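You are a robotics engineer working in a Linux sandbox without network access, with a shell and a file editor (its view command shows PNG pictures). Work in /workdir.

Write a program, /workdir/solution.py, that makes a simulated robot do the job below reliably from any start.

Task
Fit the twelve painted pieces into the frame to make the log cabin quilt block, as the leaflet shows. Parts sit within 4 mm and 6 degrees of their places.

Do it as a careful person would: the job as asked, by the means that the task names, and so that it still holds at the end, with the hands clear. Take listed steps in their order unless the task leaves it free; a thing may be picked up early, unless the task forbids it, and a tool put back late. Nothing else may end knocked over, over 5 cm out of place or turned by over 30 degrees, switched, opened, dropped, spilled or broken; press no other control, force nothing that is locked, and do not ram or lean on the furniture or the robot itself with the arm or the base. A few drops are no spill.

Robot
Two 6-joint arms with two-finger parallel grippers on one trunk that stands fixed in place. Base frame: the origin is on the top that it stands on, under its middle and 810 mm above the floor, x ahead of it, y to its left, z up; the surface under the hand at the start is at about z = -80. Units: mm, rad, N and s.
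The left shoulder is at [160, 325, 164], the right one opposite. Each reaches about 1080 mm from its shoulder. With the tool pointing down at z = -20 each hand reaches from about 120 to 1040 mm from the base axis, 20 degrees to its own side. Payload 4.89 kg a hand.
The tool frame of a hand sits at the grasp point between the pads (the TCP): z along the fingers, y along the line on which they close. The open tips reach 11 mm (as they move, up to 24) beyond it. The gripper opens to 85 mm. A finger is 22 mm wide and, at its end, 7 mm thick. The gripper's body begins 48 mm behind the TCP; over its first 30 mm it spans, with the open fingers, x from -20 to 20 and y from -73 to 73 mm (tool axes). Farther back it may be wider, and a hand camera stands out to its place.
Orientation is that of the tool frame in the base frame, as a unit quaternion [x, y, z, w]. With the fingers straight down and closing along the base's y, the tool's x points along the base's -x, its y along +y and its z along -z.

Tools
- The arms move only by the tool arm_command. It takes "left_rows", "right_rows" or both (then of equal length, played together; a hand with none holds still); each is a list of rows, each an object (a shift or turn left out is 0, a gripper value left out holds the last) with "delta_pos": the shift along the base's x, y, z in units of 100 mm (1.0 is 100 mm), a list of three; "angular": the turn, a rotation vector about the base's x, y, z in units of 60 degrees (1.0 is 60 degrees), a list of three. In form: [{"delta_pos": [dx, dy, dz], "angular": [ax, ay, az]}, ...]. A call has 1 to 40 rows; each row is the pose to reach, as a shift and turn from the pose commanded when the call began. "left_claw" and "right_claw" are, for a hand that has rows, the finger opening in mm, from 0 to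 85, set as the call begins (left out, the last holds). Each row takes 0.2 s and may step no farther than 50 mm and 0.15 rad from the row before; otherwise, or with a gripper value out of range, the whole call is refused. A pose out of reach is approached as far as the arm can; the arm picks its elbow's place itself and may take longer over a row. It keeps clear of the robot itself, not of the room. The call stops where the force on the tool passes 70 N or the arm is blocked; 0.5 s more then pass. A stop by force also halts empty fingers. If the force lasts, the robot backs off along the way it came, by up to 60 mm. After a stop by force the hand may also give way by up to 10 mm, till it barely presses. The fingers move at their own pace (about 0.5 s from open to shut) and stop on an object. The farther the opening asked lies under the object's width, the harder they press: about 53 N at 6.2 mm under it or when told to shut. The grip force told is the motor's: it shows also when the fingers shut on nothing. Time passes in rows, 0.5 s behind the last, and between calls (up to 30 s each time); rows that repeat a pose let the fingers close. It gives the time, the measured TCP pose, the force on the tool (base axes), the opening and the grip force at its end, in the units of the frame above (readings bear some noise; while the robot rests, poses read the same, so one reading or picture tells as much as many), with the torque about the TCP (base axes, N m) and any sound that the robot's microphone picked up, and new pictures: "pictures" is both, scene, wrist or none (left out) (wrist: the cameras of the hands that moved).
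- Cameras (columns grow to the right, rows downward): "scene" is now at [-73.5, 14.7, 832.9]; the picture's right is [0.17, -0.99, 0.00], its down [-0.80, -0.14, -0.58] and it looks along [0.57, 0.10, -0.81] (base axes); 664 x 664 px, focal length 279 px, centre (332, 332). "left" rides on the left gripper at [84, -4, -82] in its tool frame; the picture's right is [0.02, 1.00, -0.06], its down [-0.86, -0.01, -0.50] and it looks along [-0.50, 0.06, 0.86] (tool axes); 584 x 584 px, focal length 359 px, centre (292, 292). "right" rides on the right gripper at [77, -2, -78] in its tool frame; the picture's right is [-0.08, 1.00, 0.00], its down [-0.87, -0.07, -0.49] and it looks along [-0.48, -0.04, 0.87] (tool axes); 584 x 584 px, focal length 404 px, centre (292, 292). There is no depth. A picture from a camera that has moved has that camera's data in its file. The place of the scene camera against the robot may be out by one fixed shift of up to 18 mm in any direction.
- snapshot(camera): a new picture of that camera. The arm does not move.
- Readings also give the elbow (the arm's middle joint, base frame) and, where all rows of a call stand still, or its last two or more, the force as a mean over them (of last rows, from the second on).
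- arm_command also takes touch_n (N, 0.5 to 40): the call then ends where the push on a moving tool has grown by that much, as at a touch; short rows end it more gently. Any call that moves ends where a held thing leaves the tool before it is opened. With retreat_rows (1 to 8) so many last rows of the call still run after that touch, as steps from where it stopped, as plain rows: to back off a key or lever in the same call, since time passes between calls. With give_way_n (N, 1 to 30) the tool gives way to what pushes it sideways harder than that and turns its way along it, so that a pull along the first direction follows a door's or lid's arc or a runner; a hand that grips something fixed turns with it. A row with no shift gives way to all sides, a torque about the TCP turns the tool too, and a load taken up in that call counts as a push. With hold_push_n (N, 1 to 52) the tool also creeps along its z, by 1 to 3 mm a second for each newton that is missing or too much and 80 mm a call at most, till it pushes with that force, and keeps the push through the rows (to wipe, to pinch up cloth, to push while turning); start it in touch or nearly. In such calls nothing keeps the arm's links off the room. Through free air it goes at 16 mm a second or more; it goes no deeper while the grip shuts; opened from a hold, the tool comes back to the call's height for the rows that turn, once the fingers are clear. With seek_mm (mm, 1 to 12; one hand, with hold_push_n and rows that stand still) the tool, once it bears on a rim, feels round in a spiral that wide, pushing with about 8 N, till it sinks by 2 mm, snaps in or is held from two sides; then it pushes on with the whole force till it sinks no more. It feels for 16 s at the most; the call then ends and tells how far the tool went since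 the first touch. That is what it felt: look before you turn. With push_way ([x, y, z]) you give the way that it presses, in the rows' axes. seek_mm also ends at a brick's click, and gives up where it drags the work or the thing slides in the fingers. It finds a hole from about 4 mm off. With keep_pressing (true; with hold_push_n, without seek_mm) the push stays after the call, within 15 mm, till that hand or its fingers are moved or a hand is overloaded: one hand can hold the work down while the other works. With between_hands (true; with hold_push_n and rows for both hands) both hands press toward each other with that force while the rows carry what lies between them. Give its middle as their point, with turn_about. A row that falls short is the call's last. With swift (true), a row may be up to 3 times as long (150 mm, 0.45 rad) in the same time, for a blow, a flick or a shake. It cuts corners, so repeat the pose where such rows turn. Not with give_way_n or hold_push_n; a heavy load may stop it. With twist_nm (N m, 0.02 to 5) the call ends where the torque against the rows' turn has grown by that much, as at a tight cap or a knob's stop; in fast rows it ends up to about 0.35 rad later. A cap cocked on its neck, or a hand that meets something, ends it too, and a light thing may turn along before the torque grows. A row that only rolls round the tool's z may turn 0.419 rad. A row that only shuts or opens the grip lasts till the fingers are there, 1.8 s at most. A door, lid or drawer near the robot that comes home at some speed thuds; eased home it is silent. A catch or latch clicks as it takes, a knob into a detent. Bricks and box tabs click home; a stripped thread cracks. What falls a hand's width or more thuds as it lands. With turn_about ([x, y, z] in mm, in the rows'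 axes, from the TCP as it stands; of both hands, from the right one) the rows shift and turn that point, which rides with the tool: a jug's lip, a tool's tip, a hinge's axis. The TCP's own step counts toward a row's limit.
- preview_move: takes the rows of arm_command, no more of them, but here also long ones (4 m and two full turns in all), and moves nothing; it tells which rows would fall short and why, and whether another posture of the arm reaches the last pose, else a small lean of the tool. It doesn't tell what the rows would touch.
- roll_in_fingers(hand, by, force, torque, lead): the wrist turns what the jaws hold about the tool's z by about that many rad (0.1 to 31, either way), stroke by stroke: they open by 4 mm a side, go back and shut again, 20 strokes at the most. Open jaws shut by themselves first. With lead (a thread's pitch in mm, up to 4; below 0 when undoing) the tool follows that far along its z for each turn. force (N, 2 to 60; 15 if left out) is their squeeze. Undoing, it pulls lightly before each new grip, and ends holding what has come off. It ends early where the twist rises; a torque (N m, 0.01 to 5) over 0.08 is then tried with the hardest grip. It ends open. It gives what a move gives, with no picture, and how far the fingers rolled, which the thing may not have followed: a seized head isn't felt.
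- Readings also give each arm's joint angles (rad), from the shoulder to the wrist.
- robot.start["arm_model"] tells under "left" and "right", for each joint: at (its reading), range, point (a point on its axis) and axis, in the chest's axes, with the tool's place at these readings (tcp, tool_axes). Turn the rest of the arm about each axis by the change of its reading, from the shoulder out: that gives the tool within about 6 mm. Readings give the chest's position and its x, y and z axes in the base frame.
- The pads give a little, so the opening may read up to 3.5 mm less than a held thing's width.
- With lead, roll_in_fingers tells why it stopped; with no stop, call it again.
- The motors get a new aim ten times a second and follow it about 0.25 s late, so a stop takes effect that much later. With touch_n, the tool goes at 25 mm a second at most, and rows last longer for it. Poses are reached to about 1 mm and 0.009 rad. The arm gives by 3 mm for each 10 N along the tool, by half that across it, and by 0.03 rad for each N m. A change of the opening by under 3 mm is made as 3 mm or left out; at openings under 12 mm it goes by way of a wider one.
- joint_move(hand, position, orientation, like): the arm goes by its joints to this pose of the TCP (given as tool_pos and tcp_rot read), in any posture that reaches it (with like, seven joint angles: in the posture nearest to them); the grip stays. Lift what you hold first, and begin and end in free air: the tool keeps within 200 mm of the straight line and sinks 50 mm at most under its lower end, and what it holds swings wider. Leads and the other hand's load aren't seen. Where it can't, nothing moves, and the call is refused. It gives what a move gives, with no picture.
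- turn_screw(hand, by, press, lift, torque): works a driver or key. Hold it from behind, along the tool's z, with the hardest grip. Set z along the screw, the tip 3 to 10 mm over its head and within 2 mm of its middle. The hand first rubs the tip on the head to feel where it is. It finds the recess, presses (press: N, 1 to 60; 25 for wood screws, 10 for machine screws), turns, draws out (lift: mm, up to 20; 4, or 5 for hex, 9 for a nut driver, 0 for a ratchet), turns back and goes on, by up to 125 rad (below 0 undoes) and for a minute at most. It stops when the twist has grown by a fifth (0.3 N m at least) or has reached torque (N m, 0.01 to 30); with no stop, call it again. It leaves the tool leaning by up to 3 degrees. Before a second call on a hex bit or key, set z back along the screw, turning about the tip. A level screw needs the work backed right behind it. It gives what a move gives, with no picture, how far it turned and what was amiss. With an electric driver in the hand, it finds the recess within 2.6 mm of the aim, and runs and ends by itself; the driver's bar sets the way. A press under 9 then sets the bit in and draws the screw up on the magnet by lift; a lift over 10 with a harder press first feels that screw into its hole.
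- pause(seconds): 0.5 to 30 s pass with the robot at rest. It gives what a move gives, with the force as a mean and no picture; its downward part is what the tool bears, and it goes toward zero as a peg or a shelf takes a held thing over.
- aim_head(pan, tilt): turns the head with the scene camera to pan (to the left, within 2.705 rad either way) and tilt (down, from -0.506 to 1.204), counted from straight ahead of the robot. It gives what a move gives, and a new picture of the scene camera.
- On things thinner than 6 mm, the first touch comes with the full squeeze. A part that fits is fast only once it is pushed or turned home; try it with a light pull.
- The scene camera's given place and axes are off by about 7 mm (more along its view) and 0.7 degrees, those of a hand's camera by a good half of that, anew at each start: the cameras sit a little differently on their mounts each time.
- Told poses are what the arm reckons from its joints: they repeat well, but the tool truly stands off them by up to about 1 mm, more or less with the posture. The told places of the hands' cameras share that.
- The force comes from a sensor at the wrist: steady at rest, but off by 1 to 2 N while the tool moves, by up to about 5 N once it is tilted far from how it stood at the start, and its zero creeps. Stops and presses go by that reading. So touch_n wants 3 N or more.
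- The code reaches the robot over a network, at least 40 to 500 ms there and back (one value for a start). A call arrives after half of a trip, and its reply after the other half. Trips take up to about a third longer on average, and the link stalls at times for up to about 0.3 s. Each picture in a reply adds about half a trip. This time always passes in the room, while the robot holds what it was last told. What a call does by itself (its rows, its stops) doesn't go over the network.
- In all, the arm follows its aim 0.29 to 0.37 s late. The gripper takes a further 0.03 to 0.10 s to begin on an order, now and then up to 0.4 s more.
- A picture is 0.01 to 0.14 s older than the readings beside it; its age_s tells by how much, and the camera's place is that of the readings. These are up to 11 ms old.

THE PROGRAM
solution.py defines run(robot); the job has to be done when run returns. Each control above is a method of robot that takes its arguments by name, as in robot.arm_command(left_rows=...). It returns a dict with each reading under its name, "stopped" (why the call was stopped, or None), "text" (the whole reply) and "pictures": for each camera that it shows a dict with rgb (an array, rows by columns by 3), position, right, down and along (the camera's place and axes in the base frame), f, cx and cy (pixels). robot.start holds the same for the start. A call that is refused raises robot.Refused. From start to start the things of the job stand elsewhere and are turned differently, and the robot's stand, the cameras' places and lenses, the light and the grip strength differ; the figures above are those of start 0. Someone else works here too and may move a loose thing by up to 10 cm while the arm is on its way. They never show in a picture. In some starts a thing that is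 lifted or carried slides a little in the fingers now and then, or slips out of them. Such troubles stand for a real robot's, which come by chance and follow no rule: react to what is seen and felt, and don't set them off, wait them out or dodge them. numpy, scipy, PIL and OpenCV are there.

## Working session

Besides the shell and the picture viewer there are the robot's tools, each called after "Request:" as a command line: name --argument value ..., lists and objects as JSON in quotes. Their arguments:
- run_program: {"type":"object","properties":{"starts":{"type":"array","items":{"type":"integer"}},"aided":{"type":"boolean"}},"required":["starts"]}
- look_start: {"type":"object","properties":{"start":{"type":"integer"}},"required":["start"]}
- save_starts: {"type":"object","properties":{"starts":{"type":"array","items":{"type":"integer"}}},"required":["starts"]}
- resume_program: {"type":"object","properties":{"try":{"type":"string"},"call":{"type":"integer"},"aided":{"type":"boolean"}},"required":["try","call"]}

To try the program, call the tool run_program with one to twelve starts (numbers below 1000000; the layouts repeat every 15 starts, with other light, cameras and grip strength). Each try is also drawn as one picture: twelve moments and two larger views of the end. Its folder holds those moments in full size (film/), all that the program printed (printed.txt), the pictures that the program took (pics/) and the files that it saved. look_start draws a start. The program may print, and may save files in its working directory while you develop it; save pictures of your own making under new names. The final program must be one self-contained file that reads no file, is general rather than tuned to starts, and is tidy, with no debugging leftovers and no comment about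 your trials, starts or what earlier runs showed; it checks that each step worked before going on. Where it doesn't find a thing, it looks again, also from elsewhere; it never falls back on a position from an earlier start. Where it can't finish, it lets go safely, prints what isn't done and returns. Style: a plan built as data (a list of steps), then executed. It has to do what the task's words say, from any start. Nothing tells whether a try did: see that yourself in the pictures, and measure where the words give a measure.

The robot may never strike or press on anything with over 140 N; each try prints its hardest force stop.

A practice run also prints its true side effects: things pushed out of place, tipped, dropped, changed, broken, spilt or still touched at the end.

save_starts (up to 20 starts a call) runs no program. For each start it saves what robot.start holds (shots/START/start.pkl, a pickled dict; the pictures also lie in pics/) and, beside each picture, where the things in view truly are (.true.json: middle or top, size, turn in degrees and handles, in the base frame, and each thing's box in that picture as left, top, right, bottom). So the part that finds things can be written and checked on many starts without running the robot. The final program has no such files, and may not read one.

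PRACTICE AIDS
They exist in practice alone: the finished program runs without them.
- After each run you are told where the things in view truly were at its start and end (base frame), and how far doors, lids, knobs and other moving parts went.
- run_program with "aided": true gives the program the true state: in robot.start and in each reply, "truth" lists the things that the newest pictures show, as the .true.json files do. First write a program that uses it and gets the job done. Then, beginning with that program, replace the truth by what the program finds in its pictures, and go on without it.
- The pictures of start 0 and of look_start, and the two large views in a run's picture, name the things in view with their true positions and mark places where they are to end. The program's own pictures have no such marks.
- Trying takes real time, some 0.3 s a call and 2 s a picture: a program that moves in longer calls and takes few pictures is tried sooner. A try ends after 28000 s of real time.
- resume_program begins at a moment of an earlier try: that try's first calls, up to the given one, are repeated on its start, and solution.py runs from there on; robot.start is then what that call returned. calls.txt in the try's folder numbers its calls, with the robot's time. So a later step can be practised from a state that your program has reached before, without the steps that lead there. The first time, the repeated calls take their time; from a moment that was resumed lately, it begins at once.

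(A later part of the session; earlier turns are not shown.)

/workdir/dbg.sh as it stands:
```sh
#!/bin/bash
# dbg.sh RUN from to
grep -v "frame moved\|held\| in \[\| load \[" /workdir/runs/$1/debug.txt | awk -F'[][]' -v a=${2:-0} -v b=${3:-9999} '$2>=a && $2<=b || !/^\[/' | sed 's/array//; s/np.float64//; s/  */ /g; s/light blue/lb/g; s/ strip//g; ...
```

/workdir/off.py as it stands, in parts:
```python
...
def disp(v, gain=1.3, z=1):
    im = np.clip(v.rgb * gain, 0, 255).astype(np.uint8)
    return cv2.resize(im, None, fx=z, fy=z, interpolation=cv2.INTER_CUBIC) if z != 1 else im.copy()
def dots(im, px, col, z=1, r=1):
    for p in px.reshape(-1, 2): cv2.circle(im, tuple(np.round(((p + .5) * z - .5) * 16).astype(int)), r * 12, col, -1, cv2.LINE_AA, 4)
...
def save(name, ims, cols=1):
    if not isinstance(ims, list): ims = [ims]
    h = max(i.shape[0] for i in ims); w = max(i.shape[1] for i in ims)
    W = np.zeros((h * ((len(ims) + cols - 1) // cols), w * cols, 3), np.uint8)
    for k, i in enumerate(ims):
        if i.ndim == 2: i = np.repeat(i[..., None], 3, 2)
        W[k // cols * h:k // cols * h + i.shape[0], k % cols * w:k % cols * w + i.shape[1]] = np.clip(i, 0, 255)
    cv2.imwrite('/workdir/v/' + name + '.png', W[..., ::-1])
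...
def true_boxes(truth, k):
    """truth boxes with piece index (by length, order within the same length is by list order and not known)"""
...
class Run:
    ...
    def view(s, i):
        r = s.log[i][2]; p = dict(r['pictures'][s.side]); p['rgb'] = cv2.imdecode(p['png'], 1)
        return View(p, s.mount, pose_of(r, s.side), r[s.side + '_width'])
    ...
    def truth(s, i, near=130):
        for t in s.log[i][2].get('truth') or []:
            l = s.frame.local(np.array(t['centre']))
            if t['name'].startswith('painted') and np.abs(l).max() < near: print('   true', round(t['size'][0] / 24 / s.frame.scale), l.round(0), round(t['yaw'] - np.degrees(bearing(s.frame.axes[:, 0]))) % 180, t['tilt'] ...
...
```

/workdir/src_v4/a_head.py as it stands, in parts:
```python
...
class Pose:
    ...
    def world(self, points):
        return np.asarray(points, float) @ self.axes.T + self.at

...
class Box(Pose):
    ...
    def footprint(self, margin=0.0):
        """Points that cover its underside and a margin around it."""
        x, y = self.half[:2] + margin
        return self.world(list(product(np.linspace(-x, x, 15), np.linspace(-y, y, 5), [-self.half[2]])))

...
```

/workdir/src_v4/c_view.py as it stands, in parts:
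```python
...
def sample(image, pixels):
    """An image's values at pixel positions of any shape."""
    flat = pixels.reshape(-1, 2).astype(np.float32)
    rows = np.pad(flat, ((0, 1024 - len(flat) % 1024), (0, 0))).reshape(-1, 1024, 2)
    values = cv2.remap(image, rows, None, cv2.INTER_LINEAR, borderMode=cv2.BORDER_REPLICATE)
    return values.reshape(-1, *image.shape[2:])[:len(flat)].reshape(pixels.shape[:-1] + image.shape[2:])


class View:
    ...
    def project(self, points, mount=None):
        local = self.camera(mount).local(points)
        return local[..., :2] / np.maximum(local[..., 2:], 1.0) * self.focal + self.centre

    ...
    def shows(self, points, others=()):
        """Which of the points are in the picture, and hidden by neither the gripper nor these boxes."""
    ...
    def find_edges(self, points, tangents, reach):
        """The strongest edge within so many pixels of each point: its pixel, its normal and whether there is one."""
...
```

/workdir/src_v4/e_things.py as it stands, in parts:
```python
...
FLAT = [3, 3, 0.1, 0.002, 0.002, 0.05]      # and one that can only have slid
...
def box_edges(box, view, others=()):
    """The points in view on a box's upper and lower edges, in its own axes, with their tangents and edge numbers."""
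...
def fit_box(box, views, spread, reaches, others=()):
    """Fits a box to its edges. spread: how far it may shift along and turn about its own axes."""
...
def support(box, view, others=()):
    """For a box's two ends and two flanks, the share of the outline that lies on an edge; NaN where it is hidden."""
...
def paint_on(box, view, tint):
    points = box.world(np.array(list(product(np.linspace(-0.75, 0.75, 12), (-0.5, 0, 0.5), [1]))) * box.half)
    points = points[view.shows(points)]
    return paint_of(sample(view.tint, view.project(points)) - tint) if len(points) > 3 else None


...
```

```bash
cd /workdir; grep RESULT runs/020*/debug.txt | cut -c1-200; ./dbg.sh 020_start32 235 400 | head -70; cat off.py; cat pv.py
```

```text
runs/020_start32/debug.txt:[380] ** RESULT 11 mm [  0.8   0.7   0.8   0.8   1.2   1.6   1.2   1.7   1.9   0.9 285.3] deg 13.4 tilts [0] cpu 182 t 1131.9
runs/020_start33/debug.txt:[298] ** RESULT 12 mm [0.5 0.6 0.8 0.9 1.1 0.9 1.  1.3 1.  1.1 1.5 0.9] deg 0.8 tilts [0, 180] cpu 108 t 939.4
runs/020_start34/debug.txt:[216] ** RESULT 12 mm [0.7 0.9 0.9 1.3 0.9 1.  1.2 1.5 1.7 1.4 1.  1.1] deg 0.1 tilts [0] cpu 108 t 711.1
runs/020_start38/debug.txt:[244] ** RESULT 12 mm [0.6 0.4 1.1 0.5 0.4 0.8 0.7 1.  0.8 0.9 1.5 0.4] deg 0.3 tilts [0] cpu 91 t 738.9
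runs/020_start40/debug.txt:[230] ** RESULT 12 mm [0.6 0.4 0.6 0.8 0.7 1.4 1.9 1.6 1.6 1.2 1.4 1.6] deg 1.2 tilts [0] cpu 91 t 661.3
runs/020_start43/debug.txt:[235] ** RESULT 12 mm [0.6 0.4 0.4 0.7 0.8 0.8 0.7 1.3 1.4 0.5 1.4 1.4] deg 0.5 tilts [0] cpu 102 t 681.0
[241] down [ 0.94 -2.58 4.33] [2.2, -0.7, 0.0] tip 0.0
[245] short navy [ 0.81 -0.72 0. ] 0.003
[247] long navy [-313.06 -103.67 -14.55] 0.245 1.5 []
[250] ** Fitting the long navy: it isn't where it was.
[254] inspect long navy 1 [-313.27 -27.3 4.58] 277
[256] long navy [-313.67 -103.15 -13.81] 0.246
[261] ** Fitting the long navy: it slipped out of the fingers.
[265] inspect long navy 1 [-240.23 10.09 35.65] 277
[267] inspect long navy 0 [-273.26 -5.03 5.31] 277
[271] inspect long navy 0 [-273.83 -6.57 5.31] 277
[275] inspect long navy 0 [-273.21 -6.05 5.31] 277
[277] inspect long navy 1 [-270. 150. 0.] 360
[279] inspect long navy 0 [-273.51 -6.73 5.31] 277
[281] inspect long navy 0 [-400. -0. 0.] 360
[283] inspect long navy 1 [-240.17 10.04 0. ] 240
[285] inspect long navy 0 [-273.02 -6.34 5.31] 277
[287] inspect long navy 0 [ 0. 120. 0.] 360
[289] inspect long navy 0 [ 0. -110. 0.] 360
[291] inspect long navy 1 [-270. -90. 0.] 240
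[293] inspect long navy 0 [-273.03 -5.78 5.31] 277
[295] inspect long navy 0 [-370. 270. 0.] 360
[297] inspect long navy 0 [-270. 150. 0.] 240
[299] inspect long navy 1 [-400. -0. 0.] 240
[301] inspect long navy 0 [-273.39 -6.33 5.31] 277
[304] inspect long navy 1 [-240.17 10.04 0. ] 240
[306] inspect long navy 0 [-273.02 -5.99 5.31] 277
[308] inspect long navy 0 [ 0. 120. 0.] 240
[310] inspect long navy 0 [ 0. -110. 0.] 240
[312] inspect long navy 1 [-270. -90. 0.] 240
[314] inspect long navy 0 [-273.08 -5.31 5.31] 277
[316] inspect long navy 0 [-370. 270. 0.] 240
[318] inspect long navy 0 [-270. 150. 0.] 240
[320] inspect long navy 0 [-400. -0. 0.] 240
[322] inspect long navy 0 [260. -90. 0.] 360
[324] inspect long navy 0 [260. 140. 0.] 360
[328] inspect long navy 0 [-273.34 -6.56 5.31] 277
[330] inspect long navy 0 [ 0. 120. 0.] 240
[332] inspect long navy 0 [ 0. -110. 0.] 240
[334] inspect long navy 1 [-270. -90. 0.] 300
[336] inspect long navy 0 [-273.61 -6.49 5.31] 277
[338] inspect long navy 0 [-370. 270. 0.] 240
[340] inspect long navy 0 [400. 0. 0.] 360
[342] inspect long navy 0 [-270. 150. 0.] 300
[344] inspect long navy 0 [380. 260. 0.] 360
[346] inspect long navy 1 [-400. -0. 0.] 300
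[348] inspect long navy 0 [-273.31 -6.27 5.31] 277
[350] inspect long navy 0 [260. -90. 0.] 240
[352] inspect long navy 0 [260. 140. 0.] 240
[354] inspect long navy 0 [ 0. 120. 0.] 300
[356] inspect long navy 0 [ 0. -110. 0.] 300
[358] inspect long navy 0 [-370. 270. 0.] 300
[360] inspect long navy 0 [400. 0. 0.] 240
[362] inspect long navy 0 [380. 260. 0.] 240
[364] inspect long navy 0 [260. -90. 0.] 240
[366] inspect long navy 0 [260. 140. 0.] 240
[368] inspect long navy 0 [400. 0. 0.] 240
[370] inspect long navy 0 [380. 260. 0.] 240
[372] inspect long navy 0 [260. -90. 0.] 300
[374] inspect long navy 0 [260. 140. 0.] 300
[376] inspect long navy 0 [400. 0. 0.] 300
[378] inspect long navy 0 [380. 260. 0.] 300
[379] ** Stopped: the long navy is nowhere to be seen. Not done: fit the long navy, check the whole block, take the hand away.
[380] ** RESULT 11 mm [ 0.8 0.7 0.8 0.8 1.2 1.6 1.2 1.7 1.9 0.9 285.3] deg 13.4 tilts [0] cpu 182 t 1131.9
import glob, pickle, os, re, sys
def load_src(g):
    for f in sorted(glob.glob('/workdir/src/*.py')): exec(compile(open(f).read(), f, 'exec'), g)
load_src(globals())
np.set_printoptions(precision=2, suppress=True, linewidth=170)
RUNS = {int(re.search(r'start(\d+)', d).group(1)): d for d in sorted(glob.glob('/workdir/runs/00[89]*') + glob.glob('/workdir/runs/010*'))}
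def pose_of(r, side): return Pose(np.array(r[side+'_tool_pos']), Rotation.from_quat(r[side+'_tcp_rot']).as_matrix())
def load(s):
    log = pickle.load(open((RUNS[s] if s in RUNS else s) + '/log.pkl', 'rb'))
    side = [list(r['pictures'])[0] for n, k, r in log[1:] if r['pictures']][0]
    mount = np.zeros(8)
    views = [View(r['pictures'][side], mount, pose_of(r, side), r[side+'_width']) for n, k, r in log[1:] if side in r['pictures']]
    top = [pose_of(r, side).at[2] - 23.7 for n, k, r in log[1:] if 'touch_n' in k][0]
    truth = {}
    for n, k, r in log:
        for t in r.get('truth') or []:
            truth[(t['name'], tuple(t.get('centre', t.get('top', ()))))] = t
    return log, side, mount, views, top, list(truth.values())
def disp(v, gain=1.3, z=1):
    im = np.clip(v.rgb * gain, 0, 255).astype(np.uint8)
    return cv2.resize(im, None, fx=z, fy=z, interpolation=cv2.INTER_CUBIC) if z != 1 else im.copy()
def dots(im, px, col, z=1, r=1):
    for p in px.reshape(-1, 2): cv2.circle(im, tuple(np.round(((p + .5) * z - .5) * 16).astype(int)), r * 12, col, -1, cv2.LINE_AA, 4)
def lines(im, px, col, z=1, closed=True):
    cv2.polylines(im, [np.round(((np.clip(px, -3000, 3000) + .5) * z - .5) * 16).astype(np.int32)], closed, col, 1, cv2.LINE_AA, 4)
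def save(name, ims, cols=1):
    if not isinstance(ims, list): ims = [ims]
    h = max(i.shape[0] for i in ims); w = max(i.shape[1] for i in ims)
    W = np.zeros((h * ((len(ims) + cols - 1) // cols), w * cols, 3), np.uint8)
    for k, i in enumerate(ims):
        if i.ndim == 2: i = np.repeat(i[..., None], 3, 2)
        W[k // cols * h:k // cols * h + i.shape[0], k % cols * w:k % cols * w + i.shape[1]] = np.clip(i, 0, 255)
    cv2.imwrite('/workdir/v/' + name + '.png', W[..., ::-1])
def fitted(s):
    log, side, mount, V, top, truth = load(s)
    at, axes, k, m = pickle.load(open('/workdir/fits.pkl', 'rb'))[s]
    mount[:] = m
    return log, side, mount, V, truth, Frame(at, axes, k)
def true_boxes(truth, k):
    """truth boxes with piece index (by length, order within the same length is by list order and not known)"""
    out = []
    for t in truth:
        if t['name'].startswith('painted'):
            n = round(t['size'][0] / k / 24)
            half = np.array([24 * n - .5, 23.5, 18]) * k / 2
            if 60 < t['tilt'] < 120: half = half[[0, 2, 1]]
            out.append((n, Box(np.array(t['centre']), turn(UP * np.radians(t['yaw'])), half), t['tilt']))
    return out
def draw_box(im, v, b, col, z=1, label=None):
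    q = np.array([[-1,-1,1],[1,-1,1],[1,1,1],[-1,1,1]])
    lines(im, v.project(b.world(q * b.half)), col, z)
    if label: cv2.putText(im, label, tuple((v.project(b.top) * z).astype(int)), 0, .4, (255,255,0), 1)
def true_k(truth, k0):
    ks = np.arange(k0 - .02, k0 + .02, .0001); ok = np.ones(len(ks), bool)
    for t in truth:
        if t['name'].startswith('painted'):
            n = round(t['size'][0] / k0 / 24); nom = [24 * n - .5, 23.5, 18]
        elif t['name'] == 'block frame': nom = [204, 230]
        else: continue
        for a, b in zip(nom, t['size']): ok &= np.abs(a * ks - b) <= .51
    return ks[ok].mean(), np.ptp(ks[ok]) / 2
DEBUG = lambda *a: None
class Run:
    def __init__(s, d):
        d = sorted(glob.glob(f'/workdir/runs/{d}*'))[-1] if not os.path.isdir(f'/workdir/runs/{d}') else f'/workdir/runs/{d}'
        s.dir = d; s.log = pickle.load(open(d + '/log.pkl', 'rb')); st = pickle.load(open(d + '/state.pkl', 'rb'))
        s.frame = Frame(*st['frame']); s.mount = st['mount']; s.tint = st['tint']; s.side = st['side']; s.leaflet = Box(*st['leaflet'])
        s.seated = {PIECES[i]: Box(*b) for i, b in st['seated'].items()}; s.places = {PIECES[i]: Box(*b) for i, b in st['places'].items()}
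        s.pics = [i for i, (n, k, r) in enumerate(s.log) if s.side in r['pictures']]
    def view(s, i):
        r = s.log[i][2]; p = dict(r['pictures'][s.side]); p['rgb'] = cv2.imdecode(p['png'], 1)
        return View(p, s.mount, pose_of(r, s.side), r[s.side + '_width'])
    def pose(s, i): return pose_of(s.log[i][2], s.side)
    def show(s, a, b):
        for i in range(a, b + 1):
            n, k, r = s.log[i]
            print(i, r['time_s'], len(k.get(s.side + '_rows', [])), {a: round(b, 1) for a, b in k.items() if isinstance(b, float)}, s.frame.local(s.pose(i).world([0, 0, 23.7])), yaw_and_lean(s.pose(i).axes)[1][:2] * 1e3, r[s.side + '_contact_force'], r[s.side + '_width'], r[s.side + '_finger_force'], (r['stopped'] or '')[:70], '*' * len(r['pictures']))
    def at(s, i):
        """state before the inspect whose pictures come at or just before call i"""
        H = pickle.load(open(s.dir + '/state.pkl', 'rb'))['history']; j = max(k for k in H if k <= i); st = H[j]
        s.frame = Frame(*st['frame']); s.piece = None if st['piece'] is None else PIECES[st['piece']]
        s.seated = {PIECES[i]: Box(*b) for i, b in st['seated'].items()}; s.places = {PIECES[i]: Box(*b) for i, b in st['places'].items()}
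        s.ij = [p for p in s.pics if p >= j][:2]
        return [s.view(p) for p in s.ij]
    def truth(s, i, near=130):
        for t in s.log[i][2].get('truth') or []:
            l = s.frame.local(np.array(t['centre']))
            if t['name'].startswith('painted') and np.abs(l).max() < near: print('   true', round(t['size'][0] / 24 / s.frame.scale), l.round(0), round(t['yaw'] - np.degrees(bearing(s.frame.axes[:, 0]))) % 180, t['tilt'])
    def builder(s, i):
        """a Builder in the state after the inspect that ends at call i"""
        class Rb: start = s.log[0][2]
        b = Builder(Rb); b.arm = b.arms[s.side == 'right']; V = s.at(i)
        b.arm.mount = s.mount; b.arm.leaflet = s.leaflet; b.arm.reply = s.log[i][2]; b.arm.aim = b.arm.pose
        b.frame, b.tint, b.places, b.seated = s.frame, s.tint, dict(s.places), dict(s.seated)
        b.table = Table(b.frame, [s.view(p) for p in s.pics[2:9]], b.tint, [])
        it = iter(V); b.look = lambda *a: next(it)
        b.inspect(s.piece, s.places[s.piece].top if s.piece in s.places else s.frame.at, 0, 0)
        return b
from off import *
R=Run(sys.argv[1]);a,b=int(sys.argv[2]),int(sys.argv[3]);R.show(a,b)
ims=[]
for i in R.pics:
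    if a<=i<=b:
        im=disp(R.view(i));cv2.putText(im,str(i),(5,20),0,.6,(255,255,0));ims.append(im)
save('a',ims,3)
```

View /workdir/runs/020_start32/film.png

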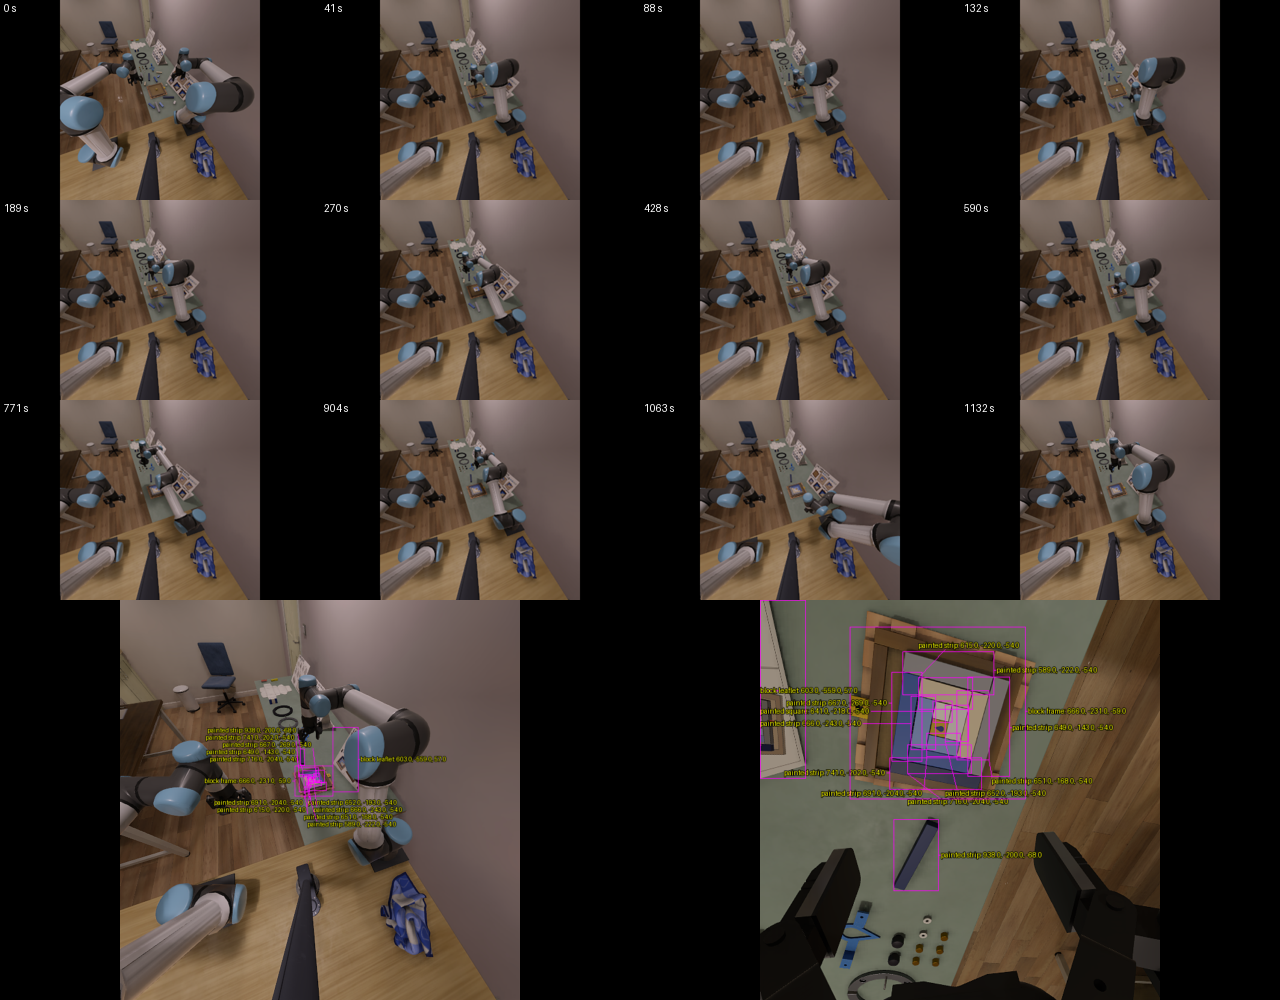

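```bash
cd /workdir && python3 - <<'E'
from off import *
R=Run('020_start32')
ims=[]
for i in (264,265,266,267,276,277):
    v=R.view(i); im=disp(v); cv2.putText(im,str(i),(5,20),0,.6,(255,255,0)); ims.append(im)
save('a',ims,3)
R.truth(267,400); print(R.frame.scale)
E
```

```text
   true 1 [25. -0. 10.] 0 0
   true 2 [ 13. -25.  10.] 0 0
   true 2 [-26. -12.  10.] 90 0
   true 3 [ 1. 26. 10.] 0 0
   true 3 [51.  1. 10.] 90 0
   true 4 [ 13. -50.  10.] 0 0
   true 4 [-51. -11.  10.] 90 0
   true 5 [ 1. 52. 10.] 0 0
   true 5 [77.  2. 10.] 90 0
   true 6 [ 14. -75.  10.] 0 0
   true 6 [-76. -12.  10.] 90 0
   true 7 [-273.   -6.   -4.] 167 0
1.06259461680518
```

View /workdir/v/a.png

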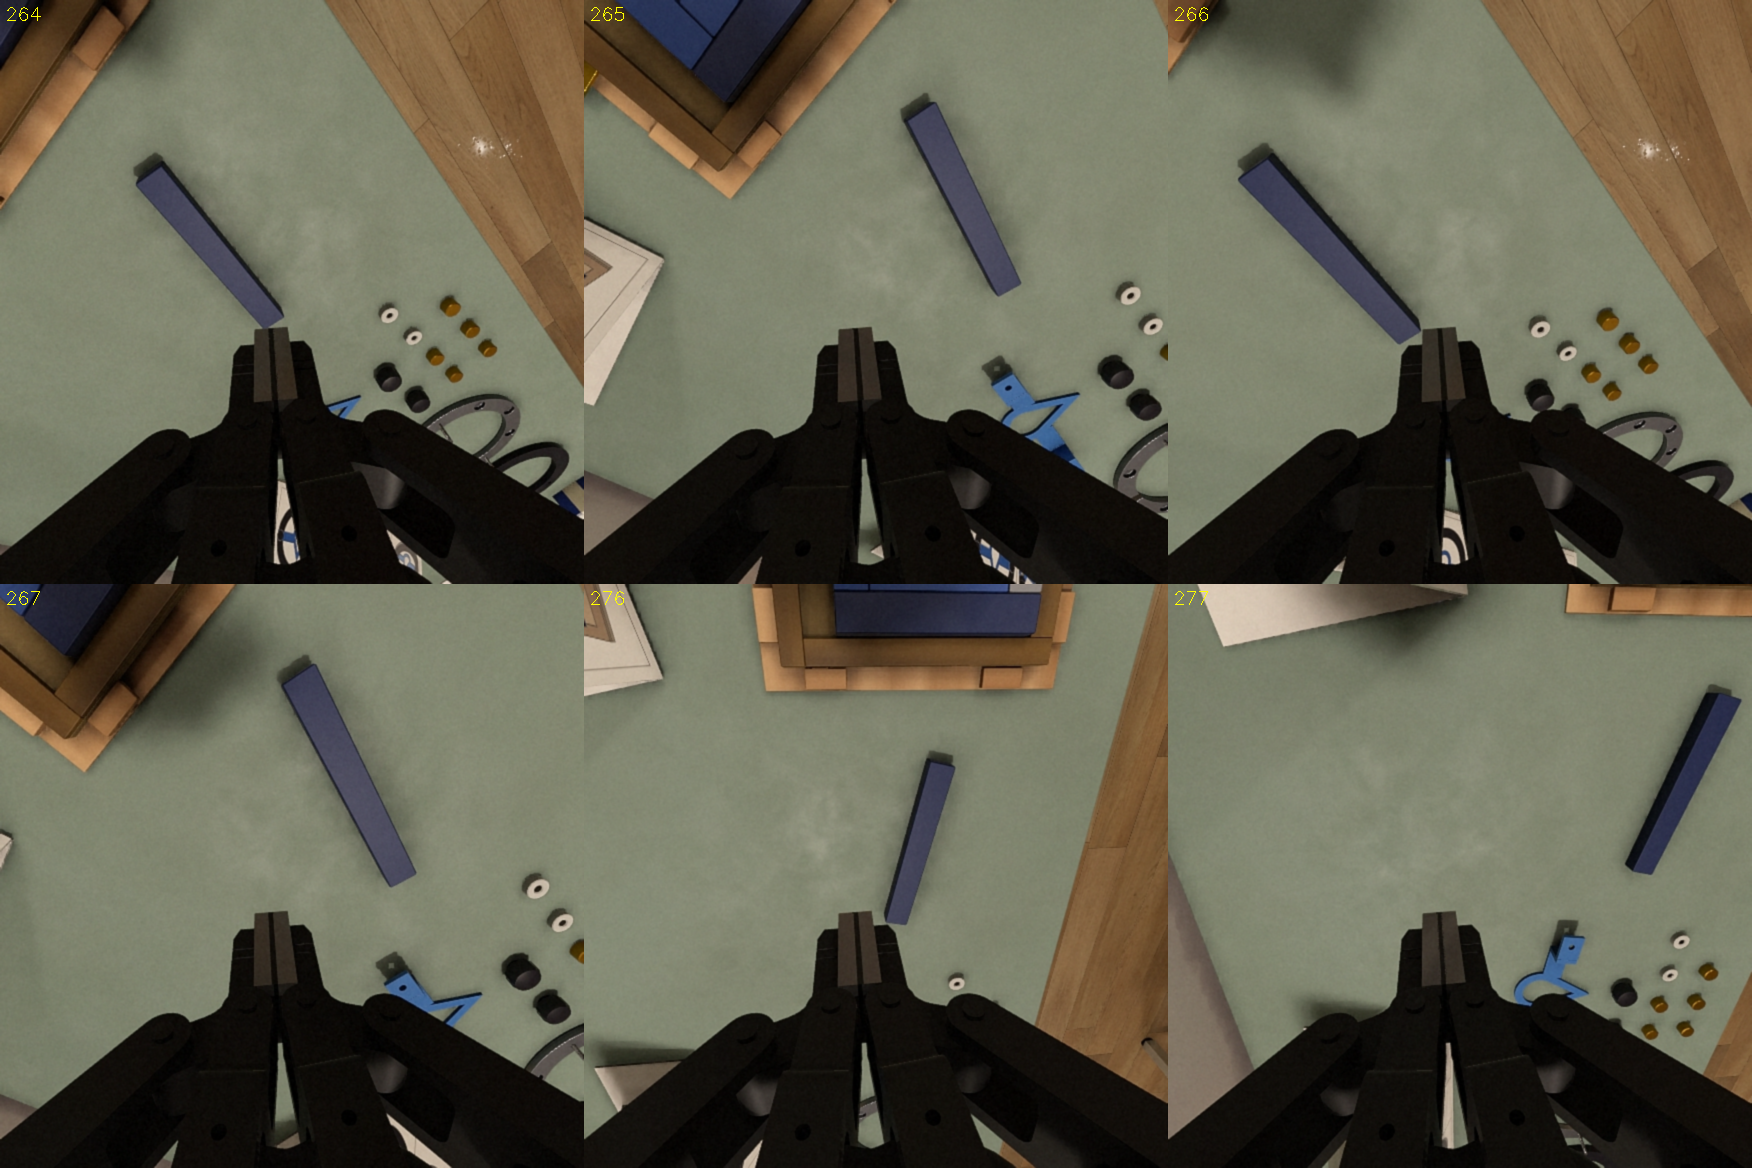

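```bash
cd /workdir && python3 - <<'E'
from off import *
R=Run('020_start32')
print(R.tint)
for i in (246,247,249,250,253,254,255,256,264,265,266,267,276,277,278,279):
    if i not in R.pics: continue
    v=R.view(i)
    for n,b,t in true_boxes(R.log[i][2]['truth'],R.frame.scale):
        if n==7:
            pts=b.world(np.array(list(product(np.linspace(-0.75, 0.75, 12), (-0.5, 0, 0.5), [1]))) * b.half)
            pts=pts[v.shows(pts)]
            T=sample(v.tint,v.project(pts))-R.tint
            around=b.footprint(25)[[0,4,35,39,70,74]]; around=around[v.shows(around)]
            print(i,np.percentile(T[:,0],[0,15,50,85])*100,np.median(T[:,1])*100,paint_on(b,v,R.tint),support(fit_box(b,[v],FLAT,[5,3,2]),v), 'table', np.median(sample(v.tint,v.project(around))-R.tint,0)*100)
E
```

```text
[-0.05  0.1 ]
246 [16.81 18.41 20.15 21.28] -25.494364 True [0.89 1.   1.   1.  ] table [-0.01  0.77]
247 [10.2  11.3  13.72 17.53] -21.547455 True [1.   0.14 0.88 0.63] table [-0.24 -0.17]
250 [10.62 11.9  15.19 17.21] -22.82508 True [ nan 0.8  0.58 0.35] table [-1.72  2.48]
253 [10.59 10.88 12.3  14.1 ] -20.756754 True [1.   0.99 0.58 0.82] table [0.07 0.04]
254 [15.83 16.57 17.16 18.43] -24.295027 True [1.  0.9 1.  1. ] table [-0.06  0.85]
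255 [10.34 10.88 12.2  14.26] -20.830626 True [0.99 1.   0.9  0.34] table [-0.06  0.07]
256 [15.87 16.19 17.24 18.8 ] -24.333498 True [1.   0.93 1.   1.  ] table [0.05 0.7 ]
264 [11.48 11.91 12.49 13.12] -20.930922 True [ nan 0.92 1.   0.95] table [-0.21  0.49]
265 [11.2  11.7  12.12 12.87] -20.539856 True [1.   0.97 0.8  0.7 ] table [0.05 0.48]
266 [12.66 13.1  13.56 14.74] -21.729431 True [nan  1.  1.  1.] table [-0.1   0.68]
267 [10.78 11.17 11.85 13.11] -20.479889 True [0.99 0.97 0.38 0.8 ] table [-0.1   1.05]
276 [12.77 13.46 13.96 14.75] -22.061705 True [ nan 0.98 1.   1.  ] table [-0.19  0.34]
277 [20.73 21.38 22.5  23.2 ] -26.981073 True [1.   1.   1.   0.99] table [-0.3   0.54]
278 [12.75 13.44 13.92 14.94] -21.825006 True [nan  1.  1.  1.] table [-0.41  0.68]
279 [10.7  11.11 11.45 12.77] -20.037085 True [1.   0.98 0.5  0.72] table [-0.02  0.41]
```

```bash
cd /workdir && python3 - <<'E'
from off import *
R=Run('020_start32')
ims=[]
for i in (247,255,267):
    v=R.view(i)
    for n,b,t in true_boxes(R.log[i][2]['truth'],R.frame.scale):
        if n==7:
            b=fit_box(b,[v],FLAT,[5,3,2]); z=5
            im=disp(v,z=z)
            pts,tg,nu=box_edges(b,v)
            px,nr,good=v.find_edges(b.world(pts),tg@b.axes.T,2.5)
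            dots(im,v.project(b.world(pts)),(255,0,0),z,2); dots(im,px[good],(0,255,0),z,2)
            c=(v.project(b.top)*z).astype(int)
            ims.append(im[max(0,c[1]-600):c[1]+100,c[0]-400:c[0]+180])
            for e in np.unique(nu): print(i,e,(((px-v.project(b.world(pts)))*nr).sum(1))[nu==e].round(1))
save('a',ims,3)
E
```

```text
247 0 [-0.3  0.  -0.4 -0.4 -0.1 -0.  -0.5]
247 2 [ 2.   2.   2.   2.1  2.2  2.1 -0.6]
247 4 [-1.4 -1.1 -1.  -1.  -0.9 -0.7 -0.7 -0.8 -0.9 -0.9 -0.7 -0.6 -0.5 -0.5 -0.3 -0.2 -0.5 -0.5 -0.5 -0.5]
247 5 [-0.3 -0.3 -0.1 -0.4 -0.5 -0.2 -0.4 -0.5 -0.2 -0.7]
247 6 [-1.2 -1.3 -1.3 -1.3 -1.4 -1.5 -1.5 -1.5 -1.5 -1.5 -1.5 -0.2 -0.1 -0.1 -0.2 -0.2 -0.1 -0.1 -0.1 -0.1]
255 0 [-0.5 -0.5 -0.5 -0.6 -0.6 -0.6 -0.7]
255 2 [-0.4 -0.4 -0.4 -0.4 -0.3 -0.3 -0.2]
255 3 [-0.5 -0.5 -0.3]
255 4 [ 0.   0.2  0.3 -1.3  0.5 -0.8 -1.  -1.  -0.9 -0.8 -0.7 -0.7 -0.6 -0.5 -0.4 -0.4 -0.2 -0.2 -0.1  0. ]
255 6 [ 0.6  0.6  0.5  0.5 -1.4 -1.4 -1.4 -1.6 -1.6 -1.8 -1.9 -1.9 -2.  -2.2 -2.2 -2.4 -2.6 -2.7 -0.8 -1. ]
267 0 [-0.6 -0.6 -0.6 -0.5 -0.5 -0.5 -0.6]
267 2 [-0.4 -0.4 -0.3 -0.3 -0.2 -0.3 -0.3]
267 3 [-0.5  1.  -1. ]
267 4 [ 0.2 -1.3 -1.3 -1.4 -1.4 -1.3 -1.4 -1.4 -1.2 -1.4 -1.4 -1.4 -1.5 -1.4 -1.4 -1.4 -1.4 -1.4 -1.5 -1.4]
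267 6 [ 0.6 -1.  -0.9 -0.9 -0.9 -0.9 -0.9 -0.9 -0.9 -0.9 -0.9 -1.  -0.9 -0.9 -0.9 -1.  -1.  -0.9 -0.9 -1. ]
267 7 [-0.2 -0.2 -0.1 -0.1 -0.2 -0.1 -0.3 -0.2 -0.2 -0.2]
```

View /workdir/v/a.png

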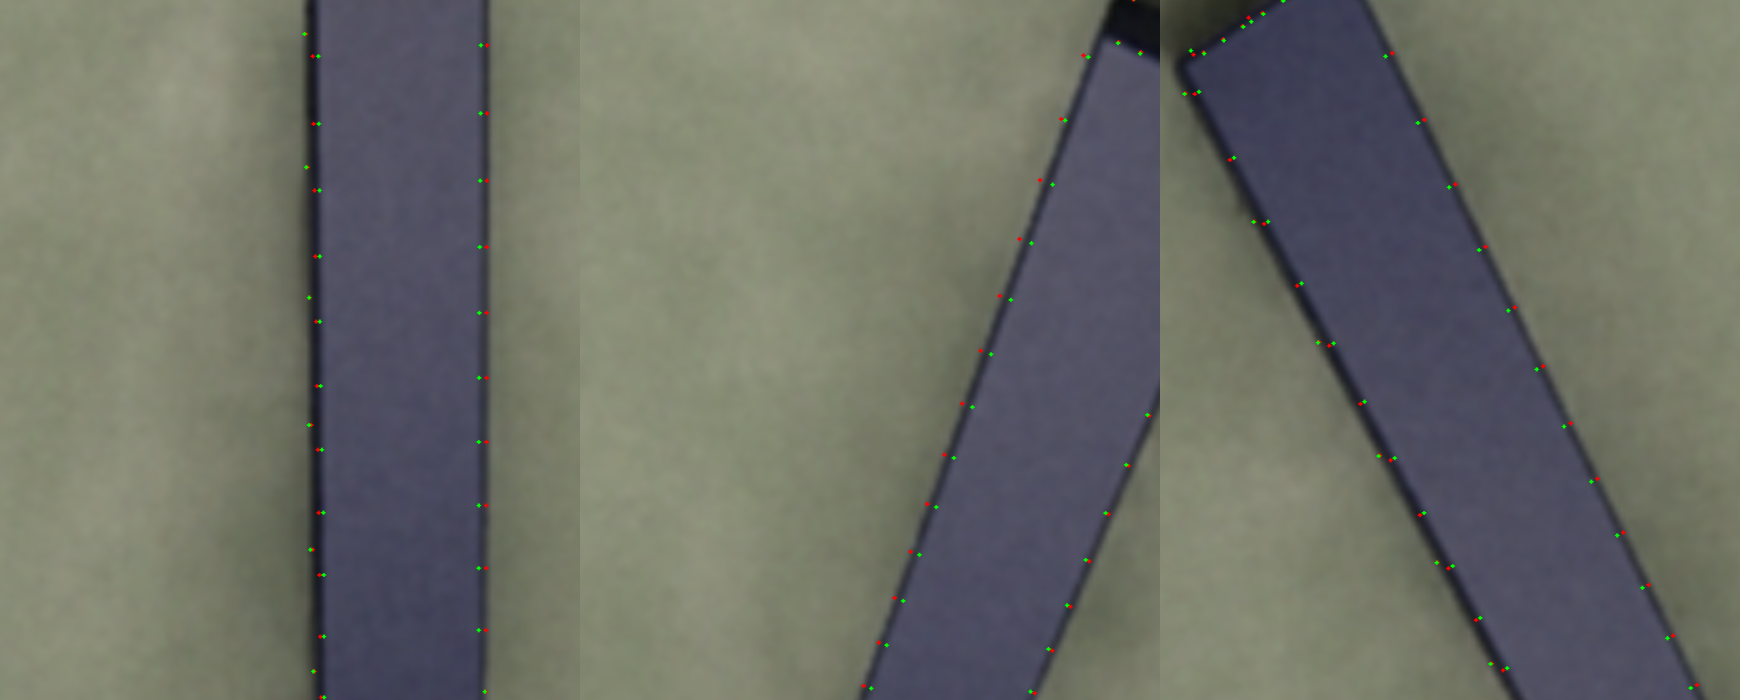

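```bash
cd /workdir && cat reg.py; ls /workdir/*.pkl /tmp/reg* 2>/dev/null; cat t22.py | head -40
```

```text
"""regression over logged inspections: python3 reg.py TAG [runs glob ...]"""
from off import *
import multiprocessing as mp, time
cv2.setNumThreads(1)
_cand=candidates; KEY=[None,0]
os.makedirs('/tmp/cand',exist_ok=True)
def candidates(view,frame,tint,known):
    KEY[1]+=1; f=f'/tmp/cand/{KEY[0]}_{KEY[1]}.pkl'
    if os.path.exists(f) and not os.environ.get('FRESH'): return [(m,PIECES[i],Box(*b)) for m,i,b in pickle.load(open(f,'rb'))]
    c=[g for g in _cand(view,frame,tint,known) if np.abs(frame.local(g[2].at)).max()<150]
    pickle.dump([(m,PIECES.index(p),(b.at,b.axes,b.half)) for m,p,b in c],open(f,'wb')); return c
def truths(R,i):
    return [t for t in R.log[i][2].get('truth') or [] if t['name'].startswith('painted')]
def one(d):
    try: R=Run(d); H=pickle.load(open(R.dir+'/state.pkl','rb'))['history']
    except Exception as e: return []
    out=[]; last=None; same=0
    for j in sorted(H):
        if H[j]['piece'] is None: continue
        ij=[p for p in R.pics if p>=j][:2]
        if len(ij)<2: continue
        p=PIECES[H[j]['piece']]; fr=Frame(*H[j]['frame'])
        ts=[t for t in truths(R,ij[1]) if round(t['size'][0]/24/fr.scale)==p.units]
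        ts=[t for t in ts if np.abs(fr.local(np.array(t['centre']))).max()<135]
        ts=[t for t in ts if not any(np.linalg.norm(b[0]-t['centre'])<5 for i,b in H[j]['seated'].items() if PIECES[i]!=p)]
        if not ts: continue
        t=ts[0]; c=np.array(t['centre'],float)
        same=same+1 if last is not None and np.linalg.norm(last-c)<.5 else 0; last=c
        V=R.at(j)
        if same>7 or p in R.seated or max(np.linalg.norm(v.project(c)-[292,230]) for v in V)>150: continue
        t0=time.time(); KEY[:]=f'{d}_{j}',0
        fr=follow_frame(R.frame,V,[*R.places.values(),*R.seated.values(),R.frame.centre_square])
        seated={q:fr.carries(R.frame.sees(b)) for q,b in R.seated.items()}; lost=[]
        for q,b in list(seated.items()):
            others=[o for o in seated.values() if o is not b]+fr.solids()[:5]
            s=follow_piece(q,b,V,R.tint,others)
            if s and is_seated(s,fr.slot(q)): seated[q]=at_rest(s,fr)
            else: lost.append(q.name); R.places[q]=s or b; del seated[q]
        f=find_pieces(V,fr,R.tint,R.leaflet,{q:b for q,b in R.places.items() if np.abs(fr.local(b.at)).max()<150},seated,p)
        slot=fr.slot(p); tl=slot.local(c); tt=min(t['tilt']%90,90-t['tilt']%90)
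        r=dict(run=d,j=ij[1],name=p.name,true=tl,ttilt=tt,lost=[n for n in lost if not any(q.name==n and f[q][1]>1 and is_seated(f[q][0],fr.slot(q)) for q in f)],t=time.time()-t0,side=60<t['tilt']<120)
        if p in f:
            b,n=f[p]; r.update(n=n,err=slot.local(b.at)-tl,tilt=np.degrees(b.tilt),seated=is_seated(b,slot))
        out.append(r)
    return out
if __name__=='__main__':
    ds=sorted(os.path.basename(d) for g in (sys.argv[2:] or ['014','015','017']) for d in glob.glob(f'/workdir/runs/{g}*'))
    with mp.Pool(2) as P: res=sum(P.map(one,ds,1),[])
    pickle.dump(res,open(f'/tmp/reg_{sys.argv[1]}.pkl','wb'))
    E=[]
    for r in res:
        bad='n' not in r or r['n']<2 or np.linalg.norm(r['err'])>2.2 or abs(r['tilt']-r['ttilt'])>4 or (r['ttilt']==0 and r['tilt']>.1) or r['lost']
        if bad: print(r['run'][:3]+r['run'][9:],r['j'],r['name'][:-6],r['true'].round(),r['ttilt'],'|',*((r['n'],r['err'].round(1),round(r['tilt']),r['seated']) if 'n' in r else ['MISSED']),r['lost'] or '')
        if r.get('seated'): E.append(r['err'])
    print(len(res),'cases; seated',len(E),np.mean(E,0),np.std(E,0),np.abs(E).max(0),'time',np.mean([r['t'] for r in res]).round(1),max(r['t'] for r in res))
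/tmp/reg_base.pkl
/tmp/reg_p2.pkl
/tmp/reg_seam.pkl
/workdir/fits.pkl
/workdir/layouts.pkl
from off import *
for d in sorted(sum((glob.glob(f'runs/{a}*') for a in sys.argv[1:]),[])):
    try: R=Run(d[5:])
    except Exception as e: continue
    hold=[];n=0;T=0
    for i,(nm,k,r) in enumerate(R.log[:-1]):
        h=r[R.side+'_finger_force']>8 and r[R.side+'_width']>10
        if h:
            p=R.pose(i); t=min((t for t in r['truth'] if t['name'].startswith('painted')),key=lambda t:np.linalg.norm(p.world([0,0,22])-t['centre']))
            hold.append((i,r['time_s'],p.local(np.array(t['centre'])),t['tilt'],r[R.side+'_width']))
        elif hold:
            L=np.array([x[2] for x in hold]); n+=1; T+=hold[-1][1]-hold[0][1]
            dropped=R.side+'_claw' not in k
            if np.ptp(L,axis=0).max()>1.7 or dropped: print('  ',d[5:],hold[0][0],'DROP' if dropped else '',round(r['time_s']-hold[0][1],1),[(tuple(x[2].round(0)[[0,2]].tolist()),x[3]) for x in hold])
            hold=[]
    print(d,n,'lifts',round(T),'s')
```

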